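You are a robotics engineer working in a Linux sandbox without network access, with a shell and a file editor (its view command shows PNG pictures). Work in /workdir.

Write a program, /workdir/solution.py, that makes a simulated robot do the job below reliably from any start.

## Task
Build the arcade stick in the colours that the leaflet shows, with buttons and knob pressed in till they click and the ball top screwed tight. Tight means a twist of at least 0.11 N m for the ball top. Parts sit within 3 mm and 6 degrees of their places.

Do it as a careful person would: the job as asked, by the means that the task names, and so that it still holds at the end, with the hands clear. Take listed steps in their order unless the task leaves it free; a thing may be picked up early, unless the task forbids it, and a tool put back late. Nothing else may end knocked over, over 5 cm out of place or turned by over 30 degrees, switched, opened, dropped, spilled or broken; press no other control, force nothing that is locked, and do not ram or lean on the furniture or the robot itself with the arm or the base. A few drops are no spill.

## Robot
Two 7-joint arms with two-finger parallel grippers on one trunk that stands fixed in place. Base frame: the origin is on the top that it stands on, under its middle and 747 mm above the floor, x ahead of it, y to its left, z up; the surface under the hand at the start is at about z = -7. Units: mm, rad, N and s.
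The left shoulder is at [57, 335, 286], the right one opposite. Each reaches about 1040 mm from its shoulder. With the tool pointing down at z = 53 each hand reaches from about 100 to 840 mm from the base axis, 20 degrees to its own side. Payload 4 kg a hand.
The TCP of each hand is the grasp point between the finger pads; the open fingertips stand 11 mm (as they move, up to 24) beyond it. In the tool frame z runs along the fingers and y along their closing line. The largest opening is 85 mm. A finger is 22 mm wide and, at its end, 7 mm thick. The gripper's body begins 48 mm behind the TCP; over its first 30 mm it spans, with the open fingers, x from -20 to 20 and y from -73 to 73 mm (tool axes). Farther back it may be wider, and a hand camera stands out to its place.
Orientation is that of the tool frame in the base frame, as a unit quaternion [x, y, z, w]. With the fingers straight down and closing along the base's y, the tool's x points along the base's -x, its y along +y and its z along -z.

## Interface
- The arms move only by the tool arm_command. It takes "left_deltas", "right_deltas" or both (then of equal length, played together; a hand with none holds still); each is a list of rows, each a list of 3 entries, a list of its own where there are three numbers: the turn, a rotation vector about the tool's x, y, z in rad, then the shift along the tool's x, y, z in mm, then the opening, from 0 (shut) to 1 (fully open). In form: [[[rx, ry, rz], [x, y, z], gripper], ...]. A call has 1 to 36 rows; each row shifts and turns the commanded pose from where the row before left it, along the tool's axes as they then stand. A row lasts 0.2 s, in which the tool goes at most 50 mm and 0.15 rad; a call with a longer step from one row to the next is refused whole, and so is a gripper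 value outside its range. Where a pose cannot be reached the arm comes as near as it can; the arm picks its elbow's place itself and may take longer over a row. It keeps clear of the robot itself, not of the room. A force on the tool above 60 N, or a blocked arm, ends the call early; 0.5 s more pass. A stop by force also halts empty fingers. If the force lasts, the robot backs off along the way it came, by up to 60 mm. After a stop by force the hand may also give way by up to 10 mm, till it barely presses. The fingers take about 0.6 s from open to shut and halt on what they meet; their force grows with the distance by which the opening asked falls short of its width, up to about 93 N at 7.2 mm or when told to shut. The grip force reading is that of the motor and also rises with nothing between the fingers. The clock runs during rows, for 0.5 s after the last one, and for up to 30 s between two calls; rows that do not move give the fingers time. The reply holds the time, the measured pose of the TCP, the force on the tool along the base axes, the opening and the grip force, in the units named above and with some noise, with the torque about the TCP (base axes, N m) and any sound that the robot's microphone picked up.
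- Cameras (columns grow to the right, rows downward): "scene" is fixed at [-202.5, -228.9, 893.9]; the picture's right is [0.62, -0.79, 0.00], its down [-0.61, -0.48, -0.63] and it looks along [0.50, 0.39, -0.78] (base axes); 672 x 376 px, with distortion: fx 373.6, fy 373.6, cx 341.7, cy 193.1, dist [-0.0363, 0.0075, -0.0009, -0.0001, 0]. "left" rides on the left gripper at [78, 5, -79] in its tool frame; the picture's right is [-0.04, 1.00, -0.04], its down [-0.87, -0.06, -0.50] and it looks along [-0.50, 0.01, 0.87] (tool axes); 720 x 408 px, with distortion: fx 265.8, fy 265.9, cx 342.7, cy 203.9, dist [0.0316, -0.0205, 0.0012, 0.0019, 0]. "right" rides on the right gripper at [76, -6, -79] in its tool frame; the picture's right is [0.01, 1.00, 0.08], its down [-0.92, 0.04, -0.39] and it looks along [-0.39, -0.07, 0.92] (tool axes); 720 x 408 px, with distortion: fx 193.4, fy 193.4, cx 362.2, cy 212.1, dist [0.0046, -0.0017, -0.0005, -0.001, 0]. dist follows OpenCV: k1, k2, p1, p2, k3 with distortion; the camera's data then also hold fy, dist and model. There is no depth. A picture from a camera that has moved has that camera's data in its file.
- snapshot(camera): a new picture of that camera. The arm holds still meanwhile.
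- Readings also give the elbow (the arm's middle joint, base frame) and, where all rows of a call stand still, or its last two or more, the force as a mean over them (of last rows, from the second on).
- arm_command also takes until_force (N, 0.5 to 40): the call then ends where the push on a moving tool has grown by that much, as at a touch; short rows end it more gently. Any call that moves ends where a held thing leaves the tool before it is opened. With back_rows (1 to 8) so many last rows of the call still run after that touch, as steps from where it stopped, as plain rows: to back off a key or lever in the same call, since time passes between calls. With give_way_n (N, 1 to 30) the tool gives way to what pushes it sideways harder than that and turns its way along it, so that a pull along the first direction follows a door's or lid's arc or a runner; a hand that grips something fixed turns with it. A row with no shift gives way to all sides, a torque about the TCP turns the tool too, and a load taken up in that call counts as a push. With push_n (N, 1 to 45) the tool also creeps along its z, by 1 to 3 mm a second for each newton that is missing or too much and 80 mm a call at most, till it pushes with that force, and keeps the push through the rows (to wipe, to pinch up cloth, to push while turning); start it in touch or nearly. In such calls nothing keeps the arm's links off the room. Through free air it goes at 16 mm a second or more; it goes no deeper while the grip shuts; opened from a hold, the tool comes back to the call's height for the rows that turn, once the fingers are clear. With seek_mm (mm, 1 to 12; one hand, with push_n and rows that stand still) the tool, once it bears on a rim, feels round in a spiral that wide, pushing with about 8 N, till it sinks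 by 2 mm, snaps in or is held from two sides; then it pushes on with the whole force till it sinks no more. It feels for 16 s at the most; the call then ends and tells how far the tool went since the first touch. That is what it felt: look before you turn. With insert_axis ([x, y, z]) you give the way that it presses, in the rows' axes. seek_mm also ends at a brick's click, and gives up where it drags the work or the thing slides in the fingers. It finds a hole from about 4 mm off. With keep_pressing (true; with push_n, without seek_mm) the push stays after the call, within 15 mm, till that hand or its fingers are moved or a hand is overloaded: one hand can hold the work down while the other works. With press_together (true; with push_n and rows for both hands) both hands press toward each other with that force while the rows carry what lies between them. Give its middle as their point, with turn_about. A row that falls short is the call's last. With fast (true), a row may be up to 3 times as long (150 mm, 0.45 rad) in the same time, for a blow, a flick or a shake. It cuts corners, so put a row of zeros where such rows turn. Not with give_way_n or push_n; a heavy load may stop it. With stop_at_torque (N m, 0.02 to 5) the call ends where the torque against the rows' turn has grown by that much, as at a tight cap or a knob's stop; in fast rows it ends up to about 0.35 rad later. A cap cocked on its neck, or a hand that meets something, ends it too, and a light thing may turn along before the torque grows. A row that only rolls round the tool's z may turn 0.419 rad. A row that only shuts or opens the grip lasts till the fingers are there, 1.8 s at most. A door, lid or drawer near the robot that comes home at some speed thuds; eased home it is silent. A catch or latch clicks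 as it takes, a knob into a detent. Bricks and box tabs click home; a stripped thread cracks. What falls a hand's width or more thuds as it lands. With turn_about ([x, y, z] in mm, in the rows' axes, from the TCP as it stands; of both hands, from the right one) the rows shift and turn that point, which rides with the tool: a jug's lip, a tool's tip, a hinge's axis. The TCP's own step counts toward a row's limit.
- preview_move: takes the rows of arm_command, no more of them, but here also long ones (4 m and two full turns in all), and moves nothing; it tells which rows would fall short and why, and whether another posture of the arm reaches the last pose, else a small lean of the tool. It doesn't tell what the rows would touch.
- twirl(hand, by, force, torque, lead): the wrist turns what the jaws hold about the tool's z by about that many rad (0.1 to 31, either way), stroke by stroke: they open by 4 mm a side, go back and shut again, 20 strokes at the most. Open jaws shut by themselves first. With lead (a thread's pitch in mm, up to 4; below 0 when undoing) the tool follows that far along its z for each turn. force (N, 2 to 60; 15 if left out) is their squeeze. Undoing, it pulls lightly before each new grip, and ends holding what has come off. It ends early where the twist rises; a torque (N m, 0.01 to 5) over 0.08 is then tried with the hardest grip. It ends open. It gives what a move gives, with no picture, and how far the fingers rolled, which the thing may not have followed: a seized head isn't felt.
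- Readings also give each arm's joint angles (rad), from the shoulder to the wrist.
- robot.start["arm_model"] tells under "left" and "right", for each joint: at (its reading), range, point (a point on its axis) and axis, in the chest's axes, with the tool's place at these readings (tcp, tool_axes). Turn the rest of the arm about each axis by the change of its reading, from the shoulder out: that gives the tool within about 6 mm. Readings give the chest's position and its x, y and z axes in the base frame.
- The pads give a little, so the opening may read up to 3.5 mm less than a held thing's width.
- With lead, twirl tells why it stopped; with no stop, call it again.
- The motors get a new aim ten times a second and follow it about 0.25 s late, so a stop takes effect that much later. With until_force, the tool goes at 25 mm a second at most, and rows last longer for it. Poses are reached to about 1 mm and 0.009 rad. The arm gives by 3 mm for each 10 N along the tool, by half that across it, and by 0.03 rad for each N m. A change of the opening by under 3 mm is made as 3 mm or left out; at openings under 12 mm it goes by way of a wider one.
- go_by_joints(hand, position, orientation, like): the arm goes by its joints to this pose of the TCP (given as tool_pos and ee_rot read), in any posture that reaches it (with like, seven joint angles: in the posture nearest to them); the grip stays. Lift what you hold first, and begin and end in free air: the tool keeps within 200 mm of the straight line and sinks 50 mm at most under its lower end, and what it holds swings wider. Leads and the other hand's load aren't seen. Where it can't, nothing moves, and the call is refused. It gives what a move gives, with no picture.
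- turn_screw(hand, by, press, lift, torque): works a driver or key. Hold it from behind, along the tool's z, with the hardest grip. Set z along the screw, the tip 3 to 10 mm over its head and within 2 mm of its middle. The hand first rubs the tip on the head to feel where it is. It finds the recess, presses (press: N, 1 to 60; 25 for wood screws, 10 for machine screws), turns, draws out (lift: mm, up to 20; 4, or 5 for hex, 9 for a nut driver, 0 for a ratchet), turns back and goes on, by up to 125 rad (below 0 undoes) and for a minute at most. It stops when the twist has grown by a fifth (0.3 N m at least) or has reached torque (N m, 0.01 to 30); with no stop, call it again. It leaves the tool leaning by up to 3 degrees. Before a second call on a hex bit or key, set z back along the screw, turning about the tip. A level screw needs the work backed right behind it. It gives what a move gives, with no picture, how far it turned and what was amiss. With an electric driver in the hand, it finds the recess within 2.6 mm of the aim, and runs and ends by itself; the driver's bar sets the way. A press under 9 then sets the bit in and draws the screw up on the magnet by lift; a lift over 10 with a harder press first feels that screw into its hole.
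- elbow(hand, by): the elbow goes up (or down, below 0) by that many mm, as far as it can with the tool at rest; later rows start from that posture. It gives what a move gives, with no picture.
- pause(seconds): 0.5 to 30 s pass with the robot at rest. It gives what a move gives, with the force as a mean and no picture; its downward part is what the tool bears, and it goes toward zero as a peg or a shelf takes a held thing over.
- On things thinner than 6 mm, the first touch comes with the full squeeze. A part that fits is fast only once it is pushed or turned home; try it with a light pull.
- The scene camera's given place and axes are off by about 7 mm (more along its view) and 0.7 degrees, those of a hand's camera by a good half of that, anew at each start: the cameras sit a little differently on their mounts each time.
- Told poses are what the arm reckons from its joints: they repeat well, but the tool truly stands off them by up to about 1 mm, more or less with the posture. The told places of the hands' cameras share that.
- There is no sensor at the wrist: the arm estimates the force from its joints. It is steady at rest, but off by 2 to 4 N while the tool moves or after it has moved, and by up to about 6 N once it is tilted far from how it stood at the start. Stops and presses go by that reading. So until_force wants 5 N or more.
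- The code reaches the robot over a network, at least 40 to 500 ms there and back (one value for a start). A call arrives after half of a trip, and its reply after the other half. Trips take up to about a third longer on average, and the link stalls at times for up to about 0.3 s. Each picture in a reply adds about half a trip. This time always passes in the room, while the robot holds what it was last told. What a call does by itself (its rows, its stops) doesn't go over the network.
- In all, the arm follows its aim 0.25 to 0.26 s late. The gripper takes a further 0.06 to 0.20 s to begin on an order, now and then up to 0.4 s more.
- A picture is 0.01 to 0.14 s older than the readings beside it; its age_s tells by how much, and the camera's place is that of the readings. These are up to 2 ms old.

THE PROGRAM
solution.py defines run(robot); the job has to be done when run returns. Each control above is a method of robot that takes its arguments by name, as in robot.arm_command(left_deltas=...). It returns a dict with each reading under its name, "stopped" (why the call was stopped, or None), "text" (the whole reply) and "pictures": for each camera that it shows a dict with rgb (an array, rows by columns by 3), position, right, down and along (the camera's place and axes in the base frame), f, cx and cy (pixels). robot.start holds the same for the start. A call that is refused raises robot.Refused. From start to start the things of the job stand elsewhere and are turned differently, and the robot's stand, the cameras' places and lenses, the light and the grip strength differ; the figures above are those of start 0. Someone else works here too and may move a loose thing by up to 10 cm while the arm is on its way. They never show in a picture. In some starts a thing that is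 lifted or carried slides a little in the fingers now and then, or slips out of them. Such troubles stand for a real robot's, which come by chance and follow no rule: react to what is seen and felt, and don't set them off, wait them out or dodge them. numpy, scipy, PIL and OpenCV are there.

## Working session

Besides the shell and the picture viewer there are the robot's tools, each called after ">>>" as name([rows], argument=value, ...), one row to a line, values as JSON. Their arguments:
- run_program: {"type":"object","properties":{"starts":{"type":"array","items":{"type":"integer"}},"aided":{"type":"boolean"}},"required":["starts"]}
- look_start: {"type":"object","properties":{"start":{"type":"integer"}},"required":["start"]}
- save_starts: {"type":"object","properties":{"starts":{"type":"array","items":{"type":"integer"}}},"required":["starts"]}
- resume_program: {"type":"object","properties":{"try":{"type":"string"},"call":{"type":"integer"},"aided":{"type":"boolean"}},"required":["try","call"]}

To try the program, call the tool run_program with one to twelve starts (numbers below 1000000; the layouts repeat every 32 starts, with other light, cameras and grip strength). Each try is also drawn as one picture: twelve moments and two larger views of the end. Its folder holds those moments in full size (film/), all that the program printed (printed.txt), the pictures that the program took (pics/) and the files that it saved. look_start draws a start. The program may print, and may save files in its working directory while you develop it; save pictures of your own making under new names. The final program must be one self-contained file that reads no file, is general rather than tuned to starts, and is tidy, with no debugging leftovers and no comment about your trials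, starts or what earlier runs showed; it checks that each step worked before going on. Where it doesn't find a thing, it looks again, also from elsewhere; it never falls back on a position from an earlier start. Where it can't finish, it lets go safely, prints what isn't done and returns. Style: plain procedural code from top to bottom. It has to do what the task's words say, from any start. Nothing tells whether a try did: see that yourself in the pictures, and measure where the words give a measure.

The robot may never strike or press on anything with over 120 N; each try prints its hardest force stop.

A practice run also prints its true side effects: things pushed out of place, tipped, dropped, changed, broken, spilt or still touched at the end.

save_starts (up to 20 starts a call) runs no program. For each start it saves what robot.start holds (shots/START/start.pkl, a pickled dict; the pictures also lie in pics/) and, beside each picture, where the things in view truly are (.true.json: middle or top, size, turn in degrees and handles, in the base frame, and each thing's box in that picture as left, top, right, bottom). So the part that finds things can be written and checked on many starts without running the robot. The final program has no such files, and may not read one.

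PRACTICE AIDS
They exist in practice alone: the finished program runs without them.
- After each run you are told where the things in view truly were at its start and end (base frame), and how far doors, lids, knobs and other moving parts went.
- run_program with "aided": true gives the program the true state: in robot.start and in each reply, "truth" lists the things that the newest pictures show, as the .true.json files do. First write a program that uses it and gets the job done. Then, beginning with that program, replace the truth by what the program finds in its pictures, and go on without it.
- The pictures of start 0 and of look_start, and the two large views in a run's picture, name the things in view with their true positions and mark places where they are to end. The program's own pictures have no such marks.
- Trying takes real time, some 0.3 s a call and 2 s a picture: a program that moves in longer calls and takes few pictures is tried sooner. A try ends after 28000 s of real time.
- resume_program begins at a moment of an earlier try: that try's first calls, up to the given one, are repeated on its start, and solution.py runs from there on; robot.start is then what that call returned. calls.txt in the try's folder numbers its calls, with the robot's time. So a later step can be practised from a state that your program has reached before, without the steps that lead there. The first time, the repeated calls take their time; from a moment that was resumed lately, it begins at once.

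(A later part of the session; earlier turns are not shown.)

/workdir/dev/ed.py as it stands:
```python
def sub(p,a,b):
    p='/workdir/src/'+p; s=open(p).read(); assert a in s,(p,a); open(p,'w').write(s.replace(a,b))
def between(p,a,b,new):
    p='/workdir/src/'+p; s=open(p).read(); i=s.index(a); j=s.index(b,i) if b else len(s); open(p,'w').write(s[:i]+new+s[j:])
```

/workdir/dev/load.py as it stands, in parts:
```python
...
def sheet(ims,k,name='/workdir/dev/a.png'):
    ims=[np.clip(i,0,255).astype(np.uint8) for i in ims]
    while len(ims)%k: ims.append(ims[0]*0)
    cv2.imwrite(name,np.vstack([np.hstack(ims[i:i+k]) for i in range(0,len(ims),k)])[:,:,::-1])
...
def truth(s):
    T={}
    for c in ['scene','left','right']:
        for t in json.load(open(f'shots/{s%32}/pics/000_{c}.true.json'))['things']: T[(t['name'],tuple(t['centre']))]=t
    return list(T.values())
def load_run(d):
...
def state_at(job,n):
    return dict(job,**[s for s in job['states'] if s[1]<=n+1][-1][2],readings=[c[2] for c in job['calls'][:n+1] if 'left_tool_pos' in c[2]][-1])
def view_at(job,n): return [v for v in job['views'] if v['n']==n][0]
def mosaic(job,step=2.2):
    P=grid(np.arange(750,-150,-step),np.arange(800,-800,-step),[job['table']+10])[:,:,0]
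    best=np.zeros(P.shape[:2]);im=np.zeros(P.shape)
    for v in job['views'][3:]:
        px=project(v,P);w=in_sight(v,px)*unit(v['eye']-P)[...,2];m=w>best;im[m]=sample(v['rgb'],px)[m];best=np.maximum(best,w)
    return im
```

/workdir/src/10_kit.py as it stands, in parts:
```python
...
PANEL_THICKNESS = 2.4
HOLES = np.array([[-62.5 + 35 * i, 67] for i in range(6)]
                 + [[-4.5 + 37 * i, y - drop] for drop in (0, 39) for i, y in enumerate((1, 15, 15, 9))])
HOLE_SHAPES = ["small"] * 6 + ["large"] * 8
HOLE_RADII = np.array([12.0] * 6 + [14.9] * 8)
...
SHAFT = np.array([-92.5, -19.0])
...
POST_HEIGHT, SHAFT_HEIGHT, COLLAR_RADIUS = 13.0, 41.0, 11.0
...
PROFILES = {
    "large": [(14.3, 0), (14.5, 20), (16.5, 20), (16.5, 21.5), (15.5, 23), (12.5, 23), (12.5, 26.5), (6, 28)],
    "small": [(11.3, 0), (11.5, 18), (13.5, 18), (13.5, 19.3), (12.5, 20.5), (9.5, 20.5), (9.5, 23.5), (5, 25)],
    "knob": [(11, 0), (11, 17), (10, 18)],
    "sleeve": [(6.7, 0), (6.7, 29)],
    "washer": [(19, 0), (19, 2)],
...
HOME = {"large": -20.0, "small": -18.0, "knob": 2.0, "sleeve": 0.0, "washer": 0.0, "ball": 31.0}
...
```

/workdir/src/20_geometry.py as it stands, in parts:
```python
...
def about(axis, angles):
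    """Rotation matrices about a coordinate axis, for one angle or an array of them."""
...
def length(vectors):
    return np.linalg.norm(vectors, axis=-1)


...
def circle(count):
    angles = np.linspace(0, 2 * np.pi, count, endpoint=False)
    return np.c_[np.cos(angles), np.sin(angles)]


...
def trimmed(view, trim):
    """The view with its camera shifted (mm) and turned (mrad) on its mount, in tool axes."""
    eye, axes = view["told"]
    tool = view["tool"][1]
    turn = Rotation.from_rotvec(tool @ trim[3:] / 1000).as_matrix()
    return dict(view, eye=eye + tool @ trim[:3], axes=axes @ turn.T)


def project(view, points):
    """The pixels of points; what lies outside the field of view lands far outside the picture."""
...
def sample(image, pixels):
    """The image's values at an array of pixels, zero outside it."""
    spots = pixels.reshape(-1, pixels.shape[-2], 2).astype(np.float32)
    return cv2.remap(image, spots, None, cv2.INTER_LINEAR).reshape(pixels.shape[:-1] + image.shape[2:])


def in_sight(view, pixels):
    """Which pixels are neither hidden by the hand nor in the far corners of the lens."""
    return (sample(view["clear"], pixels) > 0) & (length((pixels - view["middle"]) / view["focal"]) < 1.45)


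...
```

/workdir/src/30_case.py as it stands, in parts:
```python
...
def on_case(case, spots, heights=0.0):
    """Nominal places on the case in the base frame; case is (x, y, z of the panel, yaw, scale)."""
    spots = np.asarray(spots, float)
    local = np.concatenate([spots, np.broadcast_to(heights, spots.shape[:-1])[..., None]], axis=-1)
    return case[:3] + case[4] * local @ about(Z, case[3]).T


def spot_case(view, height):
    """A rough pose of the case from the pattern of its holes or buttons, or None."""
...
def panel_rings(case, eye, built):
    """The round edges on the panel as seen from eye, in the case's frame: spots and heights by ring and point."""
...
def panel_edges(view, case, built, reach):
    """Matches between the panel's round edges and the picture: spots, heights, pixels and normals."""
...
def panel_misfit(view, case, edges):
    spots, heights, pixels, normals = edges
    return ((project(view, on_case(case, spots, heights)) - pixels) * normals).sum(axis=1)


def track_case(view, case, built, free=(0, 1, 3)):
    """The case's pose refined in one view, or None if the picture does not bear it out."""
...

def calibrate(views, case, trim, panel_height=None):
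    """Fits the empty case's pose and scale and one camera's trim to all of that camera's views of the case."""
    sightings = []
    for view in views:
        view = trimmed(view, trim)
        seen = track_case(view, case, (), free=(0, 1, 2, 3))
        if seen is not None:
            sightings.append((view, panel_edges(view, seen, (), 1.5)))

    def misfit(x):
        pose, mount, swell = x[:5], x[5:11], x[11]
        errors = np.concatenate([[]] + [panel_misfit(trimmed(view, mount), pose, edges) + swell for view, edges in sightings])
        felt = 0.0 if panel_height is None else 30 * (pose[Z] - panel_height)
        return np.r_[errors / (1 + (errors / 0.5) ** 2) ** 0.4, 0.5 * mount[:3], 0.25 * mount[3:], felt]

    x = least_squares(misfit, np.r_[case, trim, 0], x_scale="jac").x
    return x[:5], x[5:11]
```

```bash
cd /workdir && cat > dev/t.py <<'E'
exec(open('/workdir/dev/load.py').read())
import re
J=load_run('013_start103'); print(J['leaflet'])
L=open('runs/013_start103/log.txt').read(); n=int(re.search(r'look_around[^#]*#\d+[^#]*#(\d+) snap',L).group(1))
ims=[view_at(J,n)['rgb']]
J=load_run('013_start97'); j=state_at(J,391); v=view_at(J,391); im=v['rgb'].copy()
e=panel_edges(v,j['case'],j['built'],1.5); r=panel_misfit(v,j['case'],e)
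P=project(v,on_case(j['case'],*panel_rings(j['case'],v['eye'],j['built'])))
print(len(r),(abs(r)<1.2).sum(),in_sight(v,P).sum())
for p in P[in_sight(v,P)]: im[int(p[1]+.5),int(p[0]+.5)]=(0,255,255)
ims.append(im)
J=load_run('013_start113'); j=[s for s in J['states'] if s[0]=='take_stock'][0][2]
T=[t for t in truth(113) if 'knob' in t['name']]; print(T[:1])
print([(p['foot'],round(p['match'],2)) for p in j['parts'] if p['shape']=='knob'])
m=mosaic(dict(J,views=J['views'][:14])); ims.append(m[:408,:720])
ims.append(cv2.resize(J['views'][2]['rgb'],(720,408)))
sheet(ims,2)
E
python3 dev/t.py | cut -c1-300
```

```text
[ 504.81 -128.53   -5.      0.05    1.02]
112 35 127
[{'name': 'volume knob', 'centre': [31.0, 248.0, 3.0], 'size': [20.0, 20.0, 17.0], 'yaw': 102.0, 'tilt': 0, 'foot_top_z': [-5.0, 11.0]}]
[(array([ 29.4 , 249.7 ,  -5.52]), np.float64(0.38))]
```

View /workdir/dev/a.png

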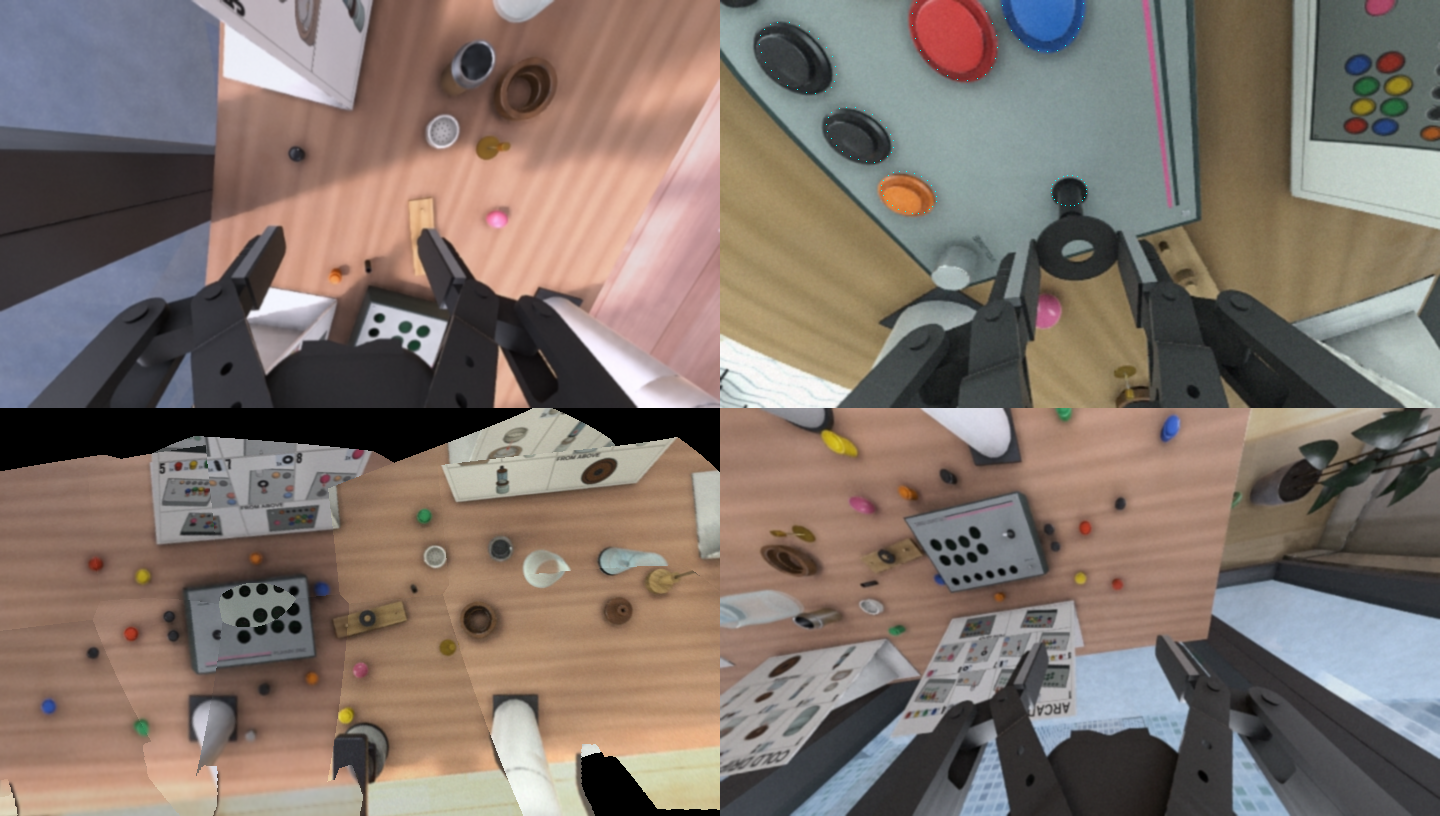

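```bash
cd /workdir && cat > dev/t3.py <<'E'
exec(open('/workdir/dev/load.py').read())
import re
if not os.path.exists('dev/hov.pkl'):
    H=[]
    for s in (97,100,103,104,111,113,114,116,117,122,123):
        J=load_run(f'013_start{s}')
        for name,n,j in J['states']:
            if name=='follow_case' and len(j['built'])>=13:
                try: v=view_at(J,n-1)
                except IndexError: continue
                H.append((s,n-1,{k:x for k,x in v.items() if k not in('slopes','readings','rgb')},j['case'],list(j['built'])))
    pickle.dump(H,open('dev/hov.pkl','wb'))
H=pickle.load(open('dev/hov.pkl','rb'))
out=[]
for s,n,v,case,built in H:
    change=np.eye(5)[[0,1,3]]*[1,1,1,.01,.01]; c0=case
    for reach in (6,3,1.5):
        e=panel_edges(v,case,built,reach)
        fit=least_squares(lambda x: np.r_[panel_misfit(v,case+x@change,e),.05*x],np.zeros(3),loss='cauchy',f_scale=.3*reach); case=case+fit.x@change
    ex=in_sight(v,project(v,on_case(case,*panel_rings(case,v['eye'],built)))).sum()
    out.append(((abs(fit.fun)<1.2).sum()/ex,np.median(fit.fun),np.median(abs(fit.fun)),ex,s,n))
out=np.array(sorted(out)); print(len(out)); print(out[:6]); print(out.mean(0))
E
python3 dev/t3.py; cat > dev/e.py <<'E'
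exec(open('/workdir/dev/ed.py').read())
between('30_case.py','def panel_rings','def panel_edges','''def panel_rings(case, eye, built):
    """The round outlines on the panel as seen from eye, in the case's frame: spots and heights by ring and point."""
    eye, outward = (eye - case[:3]) @ about(Z, case[3]) / case[4], circle(24)
    spots, heights = [], []
    for place, shape, spot, radius in zip([*range(len(HOLES)), "washer"], HOLE_SHAPES + ["washer"],
                                          [*HOLES, SHAFT], [*HOLE_RADII, COLLAR_RADIUS]):
        lean = ((spot + radius * outward - eye[:2]) * outward).sum(axis=1) / eye[Z]
        if place in built:
            edges = np.array([(r, h + HOME[shape]) for r, h in PROFILES[shape] if h + HOME[shape] >= 0])
            radii, levels = edges[(edges[:, :1] + edges[:, 1:] * lean).argmax(axis=0)].T
        else:
            radii, levels = np.full(len(lean), radius), -PANEL_THICKNESS * (lean > 0) * (shape != "washer")
        spots.append(spot + radii[:, None] * outward)
        heights.append(levels)
    return np.array(spots), np.array(heights)


''')
E
python3 dev/e.py; python3 dev/t3.py
```

```text
132
[[  0.45  -0.01   1.26 128.    97.   391.  ]
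 [  0.47  -0.08   1.24 127.    97.   399.  ]
 [  0.49  -0.06   1.21 343.    97.   339.  ]
 [  0.49  -0.02   1.2  126.    97.   395.  ]
 [  0.49  -0.31   1.22 128.    97.   387.  ]
 [  0.53  -0.15   1.12 337.    97.   361.  ]]
[   inf   0.11   0.45 269.17 109.78 379.66]
132
[[  0.41  -0.05   1.47 128.    97.   399.  ]
 [  0.44   0.01   1.32 126.    97.   395.  ]
 [  0.45   0.1    1.33 343.    97.   339.  ]
 [  0.45  -0.07   1.36 128.    97.   391.  ]
 [  0.46  -0.12   1.4  128.    97.   387.  ]
 [  0.48   0.01   1.23 337.    97.   361.  ]]
[   inf   0.11   0.43 269.27 109.78 379.66]/workdir/dev/t3.py:21: RuntimeWarning: divide by zero encountered in scalar divide
  out.append(((abs(fit.fun)<1.2).sum()/ex,np.median(fit.fun),np.median(abs(fit.fun)),ex,s,n))
/workdir/dev/t3.py:21: RuntimeWarning: divide by zero encountered in scalar divide
  out.append(((abs(fit.fun)<1.2).sum()/ex,np.median(fit.fun),np.median(abs(fit.fun)),ex,s,n))
```

```bash
cd /workdir && grep -h "< calibrate\|< feel\|> calibrate_c" runs/013_start97/log.txt | cut -c1-150; cat > dev/t.py <<'E'
exec(open('/workdir/dev/load.py').read())
J=load_run('013_start97')
last=None
for n,c in enumerate(J['calls']):
    for t in c[2].get('truth') or []:
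        if 'case' in t['name']:
            k=(t['centre'],t['yaw'],t['tilt'])
            if last is None or length(np.subtract(k[0],last[0]))>2 or abs(k[1]-last[1])>1 or k[2]!=last[2]: print(n,c[0],k,t['size']); last=k
E
python3 dev/t.py
```

```text
> calibrate_camera right
  < calibrate [[ 304.09 -144.66  47.82  1.29  1.06], [-6.18 -1.85 0.  1.5 -3.62 -0.03]]
  < feel_panel 48.70
  < calibrate [[ 303.96 -144.84  48.7   1.29  1.05], [-6.25 -2.07 -0.37 1.64 -3.65 0.06]]
> calibrate_camera left
  < calibrate [[ 303.66 -145.32  48.9   1.29  1.04], [-4.56 2.74 1.1 -4.59 -6.29 -2.95]]
  < feel_panel 48.60
  < calibrate [[ 303.67 -145.34  48.6   1.29  1.04], [-4.47 2.76 1.27 -4.52 -6.73 -2.95]]
0 start ([332.0, -158.0, 44.0], 74.0, 0) [300.0, 203.0, 94.0]
28 go_by_joints ([304.0, -146.0, 44.0], 74.0, 0) [300.0, 203.0, 94.0]
455 twirl ([307.0, -147.0, 44.0], 75.0, 0) [300.0, 203.0, 94.0]
456 twirl ([310.0, -145.0, 44.0], 68.0, 0) [300.0, 203.0, 94.0]
```

```bash
cd /workdir && grep -c keep_pressing runs/013_*/log.txt | tr '\n' ' ' | sed 's/runs.013_start//g; s/.log.txt//g'; cat > dev/t.py <<'E'
exec(open('/workdir/dev/load.py').read())
J=load_run('013_start97')
ims=[]
for n in (339,391):
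    j=state_at(J,n); v=view_at(J,n); case=j['case']; built=j['built']
    print(v['hand'],case,track_case(v,case,built,free=(0,1,2,3)),track_case(v,case,built,free=(0,1,3,4)))
    im=cv2.resize(v['rgb'],None,fx=2,fy=2)
    P=project(v,on_case(case,*panel_rings(case,v['eye'],built)))
    for p in P[in_sight(v,P)]: cv2.circle(im,(int(2*p[0]+1),int(2*p[1]+1)),1,(0,255,255))
    ims.append(im[:500,100:1200])
sheet(ims,1)
E
python3 dev/t.py
```

```text
100:1 103:1 104:1 111:1 113:0 114:1 116:1 117:1 122:1 123:1 97:1 98:0 right [ 303.49 -145.36   48.6     1.29    1.04] [ 303.17 -144.58   52.4     1.29    1.04] [ 303.62 -146.93   48.6     1.29    1.06]
right [ 302.93 -146.44   48.6     1.29    1.04] [ 303.28 -146.62   52.56    1.29    1.04] [ 302.27 -145.93   48.6     1.29    1.07]
```

View /workdir/dev/a.png

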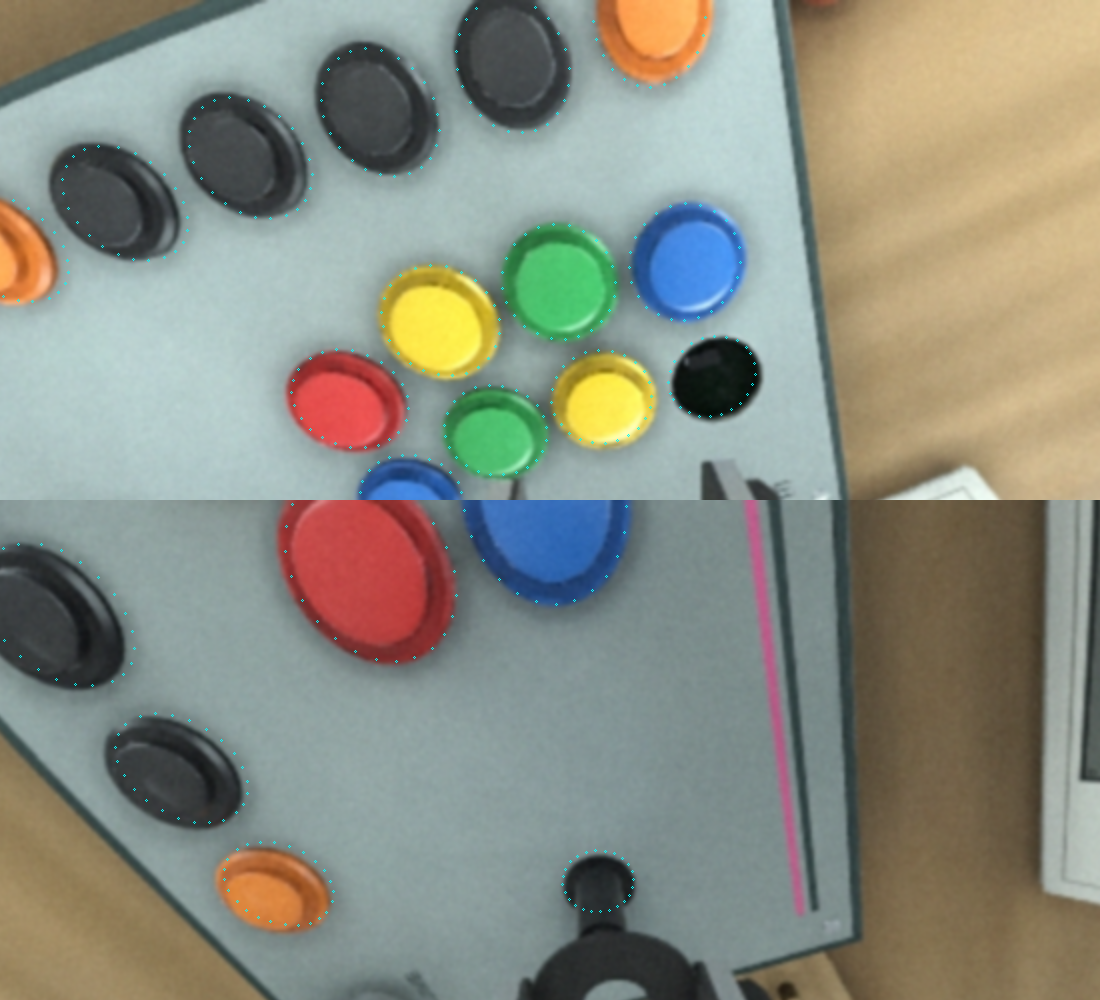

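```bash
cd /workdir && python3 - <<'E'
import pickle,numpy as np
for s in (97,100,117,114,104):
    c,_=pickle.load(open(f'/workdir/runs/013_start{s}/rec.pkl','rb'))
    ns=[n for n in range(len(c)) if c[n][0]=='twirl']; h=c[ns[0]][1]['hand']; o='left' if h=='right' else 'right'
    for n in [ns[0]-1]+ns+[ns[-1]+1]:
        r=c[n][2]; T=[(t['centre'],t['yaw'],t['tilt']) for t in r.get('truth') or [] if 'case' in t['name'] or 'ball' in t['name']]
        print(s,n,c[n][0][:3],r[h+'_tool_pos'],r[h+'_joint angles'][6],r[o+'_tool_pos'],r[o+'_force'],r.get('fingers rolled'),T)
E
```

```text
97 454 arm [295.9, -244.2, 119.7] 0.667 [411.1, -47.2, 72.6] [-2.1, 1.0, 8.4] None [([304.0, -147.0, 44.0], 74.0, 0)]
97 455 twi [295.0, -243.8, 116.9] -3.063 [413.1, -46.1, 72.6] [-0.7, 3.0, 8.0] 17.802 [([307.0, -147.0, 44.0], 75.0, 0)]
97 456 twi [294.8, -244.2, 117.7] -0.857 [414.6, -49.4, 72.7] [0.8, 1.3, 8.4] 9.652 [([310.0, -145.0, 44.0], 68.0, 0)]
97 457 arm [294.8, -244.2, 117.7] -0.857 [414.6, -49.4, 72.7] [0.8, 1.3, 8.4] None [([310.0, -145.0, 44.0], 68.0, 0)]
100 393 arm [303.2, 6.9, 121.1] 0.379 [369.2, -222.1, 74.0] [2.2, -1.6, 8.9] None [([327.0, -87.0, 46.0], -88.0, 0)]
100 394 twi [303.1, 7.4, 119.5] 3.005 [369.3, -221.9, 74.0] [2.8, -1.2, 7.1] 16.057 [([326.0, -87.0, 46.0], -87.0, 0)]
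100 395 twi [303.3, 7.5, 119.8] 1.368 [368.7, -222.0, 74.0] [1.7, -1.8, 7.3] 5.166 [([325.0, -87.0, 46.0], -92.0, 0)]
100 396 arm [303.3, 7.5, 119.8] 1.368 [368.7, -222.0, 74.0] [1.7, -1.7, 7.5] None [([325.0, -87.0, 46.0], -92.0, 0)]
117 426 arm [323.7, 191.3, 121.6] 0.04 [374.3, -43.2, 74.7] [-1.4, 1.2, 7.3] None [([340.0, 94.0, 46.0], -91.0, 0)]
117 427 twi [325.3, 192.6, 123.9] 3.061 [374.5, -42.0, 74.8] [-0.5, 1.9, 8.7] 16.755 [([341.0, 96.0, 46.0], -92.0, 0)]
117 428 twi [318.4, 191.6, 123.6] 3.06 [374.6, -42.1, 74.8] [-1.0, 1.6, 7.7] 12.566 [([337.0, 95.0, 46.0], -90.0, 0)]
117 429 twi [319.8, 191.2, 123.4] 0.459 [374.1, -42.1, 74.8] [-2.7, 1.9, 7.4] 0.716 [([337.0, 96.0, 46.0], -91.0, 0)]
117 430 arm [319.8, 191.2, 123.4] 0.459 [374.1, -42.1, 74.8] [-2.8, 1.9, 7.7] None [([337.0, 96.0, 46.0], -91.0, 0)]
114 391 arm [377.6, -102.3, 116.0] 1.197 [387.0, 123.6, 69.6] [-1.8, -0.7, 8.5] None [([339.0, -13.0, 41.0], 103.0, 0)]
114 392 twi [377.5, -101.5, 113.8] -3.053 [387.1, 123.6, 69.6] [-1.6, -0.8, 8.5] 17.628 [([339.0, -13.0, 41.0], 103.0, 0)]
114 393 twi [377.1, -101.6, 113.4] -1.988 [387.1, 123.5, 69.6] [-1.9, -0.6, 8.6] 5.62 [([339.0, -13.0, 41.0], 103.0, 0)]
114 394 arm [377.1, -101.6, 113.4] -1.988 [387.1, 123.5, 69.6] [-1.7, -0.5, 8.5] None [([339.0, -13.0, 41.0], 103.0, 0)]
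104 388 arm [311.7, 41.3, 109.5] -0.086 [367.8, -170.0, 66.5] [-2.5, -2.0, 8.2] None [([330.0, -46.0, 38.0], -89.0, 0)]
104 389 twi [311.8, 41.9, 105.8] 3.018 [368.4, -168.8, 66.4] [-1.6, 0.7, 7.8] 16.581 [([330.0, -44.0, 38.0], -89.0, 0)]
104 390 twi [311.4, 42.7, 104.7] 0.599 [368.4, -168.9, 66.4] [-1.4, 0.5, 7.9] 10.385 [([331.0, -44.0, 38.0], -89.0, 0)]
104 391 arm [311.4, 42.7, 104.7] 0.599 [368.4, -168.9, 66.4] [-1.4, 0.4, 7.9] None [([331.0, -44.0, 38.0], -89.0, 0)]
```

```bash
cd /workdir && cat > solution.py <<'E'
def run(robot):
    s=robot.start; h='left' if s['left_width']>20 else 'right'; o='left' if h=='right' else 'right'
    def c(rz,g=0,n=1):
        r=robot.arm_command(**{h+'_deltas':[[[0,0,rz],[0,0,0],g]]*n}); return r
    c(0); out=[]
    for k in range(8):
        r=c(-0.01); out.append(r[h+'_wrist_torque'][2])
    print('undo',out); out=[]
    for k in range(26):
        r=c(0.02); out.append((r[h+'_wrist_torque'][2],r.get('heard')) if r.get('heard') else r[h+'_wrist_torque'][2])
    print('do',out)
E
```

```text
(no output)
```

>>> resume_program(try="013_start117", call=429)

```text
start 117: the program ran to its end; ended at 1059 s after 35 calls; force stops 0; side effects: wj stick case is still touched; wj ball is still touched; picture: runs/014_start117/film.png
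truly, at the start (base frame, mm): arcade stick case middle [341.0, 96.0, 46.0], turned -91.0 degrees; shaft sleeve middle [362.0, -318.0, 14.0], turned -32.0 degrees; dust washer middle [396.0, -159.0, 21.0], turned -111.0 degrees; large red button middle [406.0, 400.0, 13.0], turned -68.0 degrees; large yellow button middle [320.0, -196.0, 13.0], turned 147.0 degrees; large green button middle [167.0, 414.0, 13.0], turned -85.0 degrees; large blue button middle [263.0, -238.0, 13.0], turned -114.0 degrees; large blue button middle [274.0, 410.0, 13.0], turned 158.0 degrees; large green button middle [270.0, -164.0, 13.0], turned -169.0 degrees; large red button middle [211.0, 441.0, 13.0], turned -58.0 degrees; small orange button middle [275.0, 343.0, 12.0], turned -170.0 degrees; small black button middle [475.0, -186.0, 12.0], turned -56.0 degrees; small black button middle [470.0, -254.0, 12.0], turned 170.0 degrees; small black button middle [148.0, -172.0, 12.0], turned 160.0 degrees; small black button middle [437.0, 330.0, 12.0], turned 85.0 degrees; small orange button middle [348.0, 497.0, 12.0], turned -79.0 degrees
truly, at the end (base frame, mm): arcade stick case middle [335.0, 96.0, 46.0], turned -95.0 degrees; shaft sleeve middle [325.0, 193.0, 66.0], turned -100.0 degrees; dust washer middle [324.0, 193.0, 52.0], turned -130.0 degrees; large red button middle [338.0, 100.0, 45.0], turned -173.0 degrees; large yellow button middle [349.0, 61.0, 45.0], turned 136.0 degrees; large green button middle [308.0, 64.0, 45.0], turned 136.0 degrees; large blue button middle [336.0, -16.0, 45.0], turned 3.0 degrees; large blue button middle [297.0, 104.0, 45.0], turned 126.0 degrees; large green button middle [345.0, 22.0, 45.0], turned -40.0 degrees; large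 yellow button middle [305.0, 26.0, 45.0], turned -41.0 degrees; large red button middle [295.0, -12.0, 45.0], turned -152.0 degrees; small orange button middle [395.0, -27.0, 46.0], turned -157.0 degrees; small black button middle [402.0, 45.0, 46.0], turned -17.0 degrees; small black button middle [405.0, 82.0, 46.0], turned 171.0 degrees; small black button middle [398.0, 9.0, 46.0], turned -173.0 degrees; small black button middle [408.0, 118.0, 46.0], turned -144.0 degrees
undo [-0.14, -0.12, -0.04, -0.08, -0.11, -0.12, -0.13, -0.13]
do [0.08, 0.16, 0.16, 0.18, 0.59, 1.16, 1.94, 2.28, 2.46, 2.75, 2.55, 2.91, 2.79, 2.77, 2.68, 2.85, 2.94, 2.8, 2.91, 2.8, 2.77, 2.78, 2.81, 2.99, 2.99, 3.03]
```

```bash
cd /workdir; cat > solution.py <<'E'
def run(robot):
    s=robot.start; h='left' if s['left_width']>20 else 'right'; o='left' if h=='right' else 'right'
    def c(rz,g=0,n=1,**k):
        r=robot.arm_command(**{h+'_deltas':[[[0,0,rz],[0,0,0],g]]*n},**k); return r
    print('open',s[h+'_wrist_torque'],'shut',c(0)[h+'_wrist_torque'])
    print('undo',[c(-0.1)[h+'_wrist_torque'][2] for k in range(18)])
    print('open',c(0,.6)[h+'_wrist_torque'])
    r=robot.twirl(hand=h,by=10,force=20,torque=0.08,lead=1); print(r['stopped'],r['fingers rolled'],r['t'],r[h+'_wrist_torque'],r[h+'_joint angles'][6])
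    robot.arm_command(**{o+'_deltas':[[[0,0,0],[0,0,-20],0]]})
    c(0)
    print('do',[c(0.06)[h+'_wrist_torque'][2] for k in range(22)])
    print('open',c(0,.6)[h+'_wrist_torque'])
E
```

```text
(no output)
```

>>> resume_program(try="013_start117", call=429)

```text
start 117: the program ran to its end; ended at 1084 s after 46 calls; force stops 0; side effects: none; picture: runs/015_start117/film.png
truly, at the start (base frame, mm): arcade stick case middle [341.0, 96.0, 46.0], turned -91.0 degrees; shaft sleeve middle [362.0, -318.0, 14.0], turned -32.0 degrees; dust washer middle [396.0, -159.0, 21.0], turned -111.0 degrees; large red button middle [406.0, 400.0, 13.0], turned -68.0 degrees; large yellow button middle [320.0, -196.0, 13.0], turned 147.0 degrees; large green button middle [167.0, 414.0, 13.0], turned -85.0 degrees; large blue button middle [263.0, -238.0, 13.0], turned -114.0 degrees; large blue button middle [274.0, 410.0, 13.0], turned 158.0 degrees; large green button middle [270.0, -164.0, 13.0], turned -169.0 degrees; large red button middle [211.0, 441.0, 13.0], turned -58.0 degrees; small orange button middle [275.0, 343.0, 12.0], turned -170.0 degrees; small black button middle [475.0, -186.0, 12.0], turned -56.0 degrees; small black button middle [470.0, -254.0, 12.0], turned 170.0 degrees; small black button middle [148.0, -172.0, 12.0], turned 160.0 degrees; small black button middle [437.0, 330.0, 12.0], turned 85.0 degrees; small orange button middle [348.0, 497.0, 12.0], turned -79.0 degrees
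truly, at the end (base frame, mm): arcade stick case middle [237.0, 138.0, 46.0], turned -158.0 degrees; shaft sleeve middle [318.0, 191.0, 66.0], turned -163.0 degrees; dust washer middle [318.0, 192.0, 52.0], turned 167.0 degrees; large red button middle [241.0, 138.0, 45.0], turned 125.0 degrees; large yellow button middle [211.0, 110.0, 45.0], turned 73.0 degrees; large green button middle [196.0, 147.0, 45.0], turned 73.0 degrees; large blue button middle [137.0, 87.0, 45.0], turned -60.0 degrees; large blue button middle [226.0, 175.0, 45.0], turned 63.0 degrees; large green button middle [175.0, 95.0, 45.0], turned -103.0 degrees; large yellow button middle [160.0, 133.0, 45.0], turned -104.0 degrees; large red button middle [122.0, 125.0, 45.0], turned 145.0 degrees; small orange button middle [154.0, 29.0, 46.0], turned 140.0 degrees; small black button middle [222.0, 56.0, 46.0], turned -80.0 degrees; small black button middle [255.0, 69.0, 46.0], turned 108.0 degrees; small black button middle [188.0, 42.0, 46.0], turned 124.0 degrees; small black button middle [289.0, 83.0, 46.0], turned 153.0 degrees
open [-0.12, -0.04, -0.09] shut [-0.13, -0.02, -0.09]
undo [-0.1, -0.03, 0.09, 0.05, -0.05, -0.03, 0.02, 0.03, 0.07, 0.09, 0.07, 0.18, -0.03, -0.03, 0.05, -0.02, 0.04, 0.03]
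open [0.0, 0.04, 0.07]
the twist at the wrist rose to the torque asked for 1.676 1063.2 [0.11, 0.09, 0.13] -0.456
do [0.15, 0.33, 1.77, 0.9, 1.16, 0.63, 1.12, 0.81, 0.95, 0.81, 0.97, 0.84, 0.8, 0.83, 0.98, 0.71, 0.83, 0.86, 1.02, 0.78, 1.15, 0.69]
open [0.16, 0.1, -0.02]
```

```bash
cd /workdir; cat > dev/e.py <<'E'
exec(open('/workdir/dev/ed.py').read())
between('30_case.py','def calibrate(',None,'''def calibrate(sightings, panel_height=None):
    """Fits the empty case's pose and scale and one camera's trim to views, each with the pose that it shows.

    Also returns by how many pixels the worst view is still off.
    """
    edges = [(view, panel_edges(view, seen, (), 1.5)) for view, seen in sightings]

    def errors(x):
        case, trim, swell = x[:5], x[5:11], x[11]
        return [panel_misfit(trimmed(view, trim), case, matches) + swell for view, matches in edges]

    def misfit(x, tolerance):
        off = np.concatenate(errors(x))
        felt = 0.0 if panel_height is None else 30 * (x[Z] - panel_height)
        return np.r_[off / (1 + (off / tolerance) ** 2) ** 0.4, 0.5 * x[5:8], 0.25 * x[8:11], felt]

    x = np.r_[sightings[-1][1], np.zeros(7)]
    for tolerance in (20, 0.5):
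        x = least_squares(misfit, x, x_scale="jac", args=(tolerance,)).x
    return x[:5], x[5:11], max(np.median(abs(off)) for off in errors(x))


''')
sub('30_case.py','def calibrate(','''def sight_case(view, height, built):
    """The pose and scale of the case, wherever the view shows it, or None."""
    rough = spot_case(view, height)
    return None if rough is None else track_case(view, rough, built, free=(0, 1, 3, 4))


def calibrate(''')
E
python3 dev/e.py; cat > dev/t.py <<'E'
exec(open('/workdir/dev/load.py').read())
import re
R=[]
for s in (97,98,100,103,104,111,113,114,116,117,122,123):
    J=load_run(f'013_start{s}'); L=open(f'runs/013_start{s}/log.txt').read()
    size=[t['size'][0] for t in J['calls'][0][2]['truth'] if 'case' in t['name']][0]
    for blk in L.split('> calibrate_camera ')[1:]:
        h=blk.split()[0]; ns=[int(x) for x in re.findall(r'#(\d+) snap',blk.split('> find_case')[0])]
        V=[trimmed(view_at(J,n),np.zeros(6)) for n in ns]
        S=[(v,sight_case(v,45,())) for v in V]; S=[x for x in S if x[1] is not None]
        c0,t0,w0=calibrate(S); c,t,w=calibrate(S,J['case'][2])
        print(s,h[0],len(S),'%.2f %.2f dz %.1f sc %.3f %.3f %.3f'%(w0,w,c0[2]-c[2],c[4],J['case'][4],size/289),t-J['trims'][h])
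    for name,n,j in J['states']:
        if name=='follow_case' and j['built']:
            try: v=view_at(J,n-1)
            except IndexError: continue
            for p in range(6):
                a=project(v,on_case(j['case'],HOLES[p]+circle(12)*6,2)); b=project(v,on_case(j['case'],HOLES[p]+circle(12)*17.5))
                if in_sight(v,b).all() and p!=len(j['built']) and s!=98:
                    R.append((s,p in j['built'],np.median(sample(v['rgb'],a).max(-1))/np.median(sample(v['rgb'],b).max(-1))))
R=np.array(R)
for s in np.unique(R[:,0]): print(s,*[np.percentile(R[(R[:,0]==s)&(R[:,1]==b),2],q) for b,q in ((0,[50,90,100]),(1,[0,5,30]))])
E
python3 dev/t.py
```

```text
97 r 4 7.59 8.89 dz 8.8 sc 1.061 1.039 1.038 [-8.84 10.84 -1.32 -0.43 -2.32  0.94]
97 l 4 0.19 0.19 dz 0.3 sc 1.039 1.039 1.038 [ 0.    0.02 -0.01  0.13  0.02 -0.1 ]
98 r 4 0.19 0.21 dz 0.9 sc 0.979 0.978 0.983 [ 8.25 -9.05 -2.36 -0.01  8.3   7.69]
98 l 4 0.15 0.18 dz 1.3 sc 0.985 0.978 0.983 [ 0.75 -0.18 -1.17 -1.19 -2.15  1.13]
100 r 4 0.21 0.23 dz 1.3 sc 1.028 1.035 1.038 [-0.08 -0.06  1.08  0.36 -1.18 -2.34]
100 l 4 0.21 0.21 dz 0.5 sc 1.042 1.035 1.038 [ 0.32 -0.55 -1.47 -1.05  0.19 -5.7 ]
103 r 4 0.15 0.15 dz -0.4 sc 0.936 0.937 0.941 [-0.57 -0.1   0.56 -0.41  1.81 -0.03]
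103 l 4 0.16 0.16 dz 0.3 sc 0.949 0.937 0.941 [ 0.7  -0.38 -2.61 -1.35 -0.72 -1.2 ]
104 r 4 0.16 0.16 dz 0.5 sc 0.939 0.950 0.952 [-0.82  0.09  2.02 -0.42  0.95  3.15]
104 l 4 0.16 0.16 dz 0.5 sc 0.940 0.950 0.952 [ 0.06 -0.62  2.54 -2.18 -3.03 -2.  ]
111 r 4 0.27 0.31 dz 0.7 sc 1.002 0.999 1.000 [ 0.08  0.29 -1.14  0.06  0.64  5.42]
111 l 4 0.17 0.18 dz 1.2 sc 1.005 0.999 1.000 [ 0.44 -0.23 -1.17 -2.42 -0.47  6.33]
113 r 4 0.19 0.22 dz 1.4 sc 0.918 0.927 0.931 [-0.32 -0.76  3.22 -3.55 -2.13  0.13]
113 l 4 0.11 0.14 dz 1.7 sc 0.930 0.927 0.931 [ 0.02  0.4  -0.54  3.47  0.46 -6.51]
114 r 4 0.20 0.20 dz 0.0 sc 1.031 1.030 1.031 [ 0.04 -0.04 -1.45 -1.6   0.8   5.82]
114 l 4 0.21 0.20 dz 0.7 sc 1.021 1.030 1.031 [-0.8  -0.21  1.98 -0.73  1.47 -1.48]
116 r 4 0.18 0.17 dz -0.2 sc 0.945 0.944 0.948 [-0.84 -0.52  0.94 -2.04  3.   -0.22]
116 l 4 0.12 0.13 dz 0.8 sc 0.945 0.944 0.948 [ 0.18  0.4  -0.21  0.38 -0.35  6.77]
117 r 4 0.15 0.15 dz 0.8 sc 1.040 1.042 1.045 [ 0.22  0.21 -0.2  -0.63 -0.79  7.09]
117 l 4 0.22 0.22 dz -0.1 sc 1.019 1.042 1.045 [-0.48 -0.03  4.86  0.52 -2.26 -5.01]
122 r 4 0.22 0.31 dz 1.5 sc 0.957 0.947 0.952 [ 0.71 -0.32 -1.81 -0.73 -1.22 -3.2 ]
122 l 4 0.16 0.17 dz 0.5 sc 0.950 0.947 0.952 [ 0.1  -0.34 -0.45  0.12  0.1  -5.74]
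123 r 4 0.17 0.17 dz 0.0 sc 0.954 0.956 0.958 [-0.28 -0.3  -0.16 -1.33  1.29  0.67]
123 l 4 0.16 0.16 dz 0.2 sc 0.956 0.956 0.958 [-0.01  0.    0.01  0.01  0.04 -0.03]
97.0 [0.08 0.13 0.31] [0.4  0.42 0.44]
100.0 [0.1  0.1  0.11] [0.34 0.36 0.4 ]
103.0 [0.1  0.21 0.62] [0.28 0.31 0.33]
104.0 [0.13 0.15 0.15] [0.41 0.42 0.46]
111.0 [0.14 0.15 0.16] [0.39 0.41 0.44]
113.0 [0.1  0.13 0.16] [0.25 0.42 0.46]
114.0 [0.06 0.11 0.15] [0.27 0.31 0.36]
116.0 [0.13 0.14 0.14] [0.18 0.32 0.35]
117.0 [0.13 0.15 0.58] [0.38 0.41 0.43]
122.0 [0.14 0.16 0.54] [0.33 0.37 0.4 ]
123.0 [0.13 0.17 0.17] [0.35 0.38 0.41]
```

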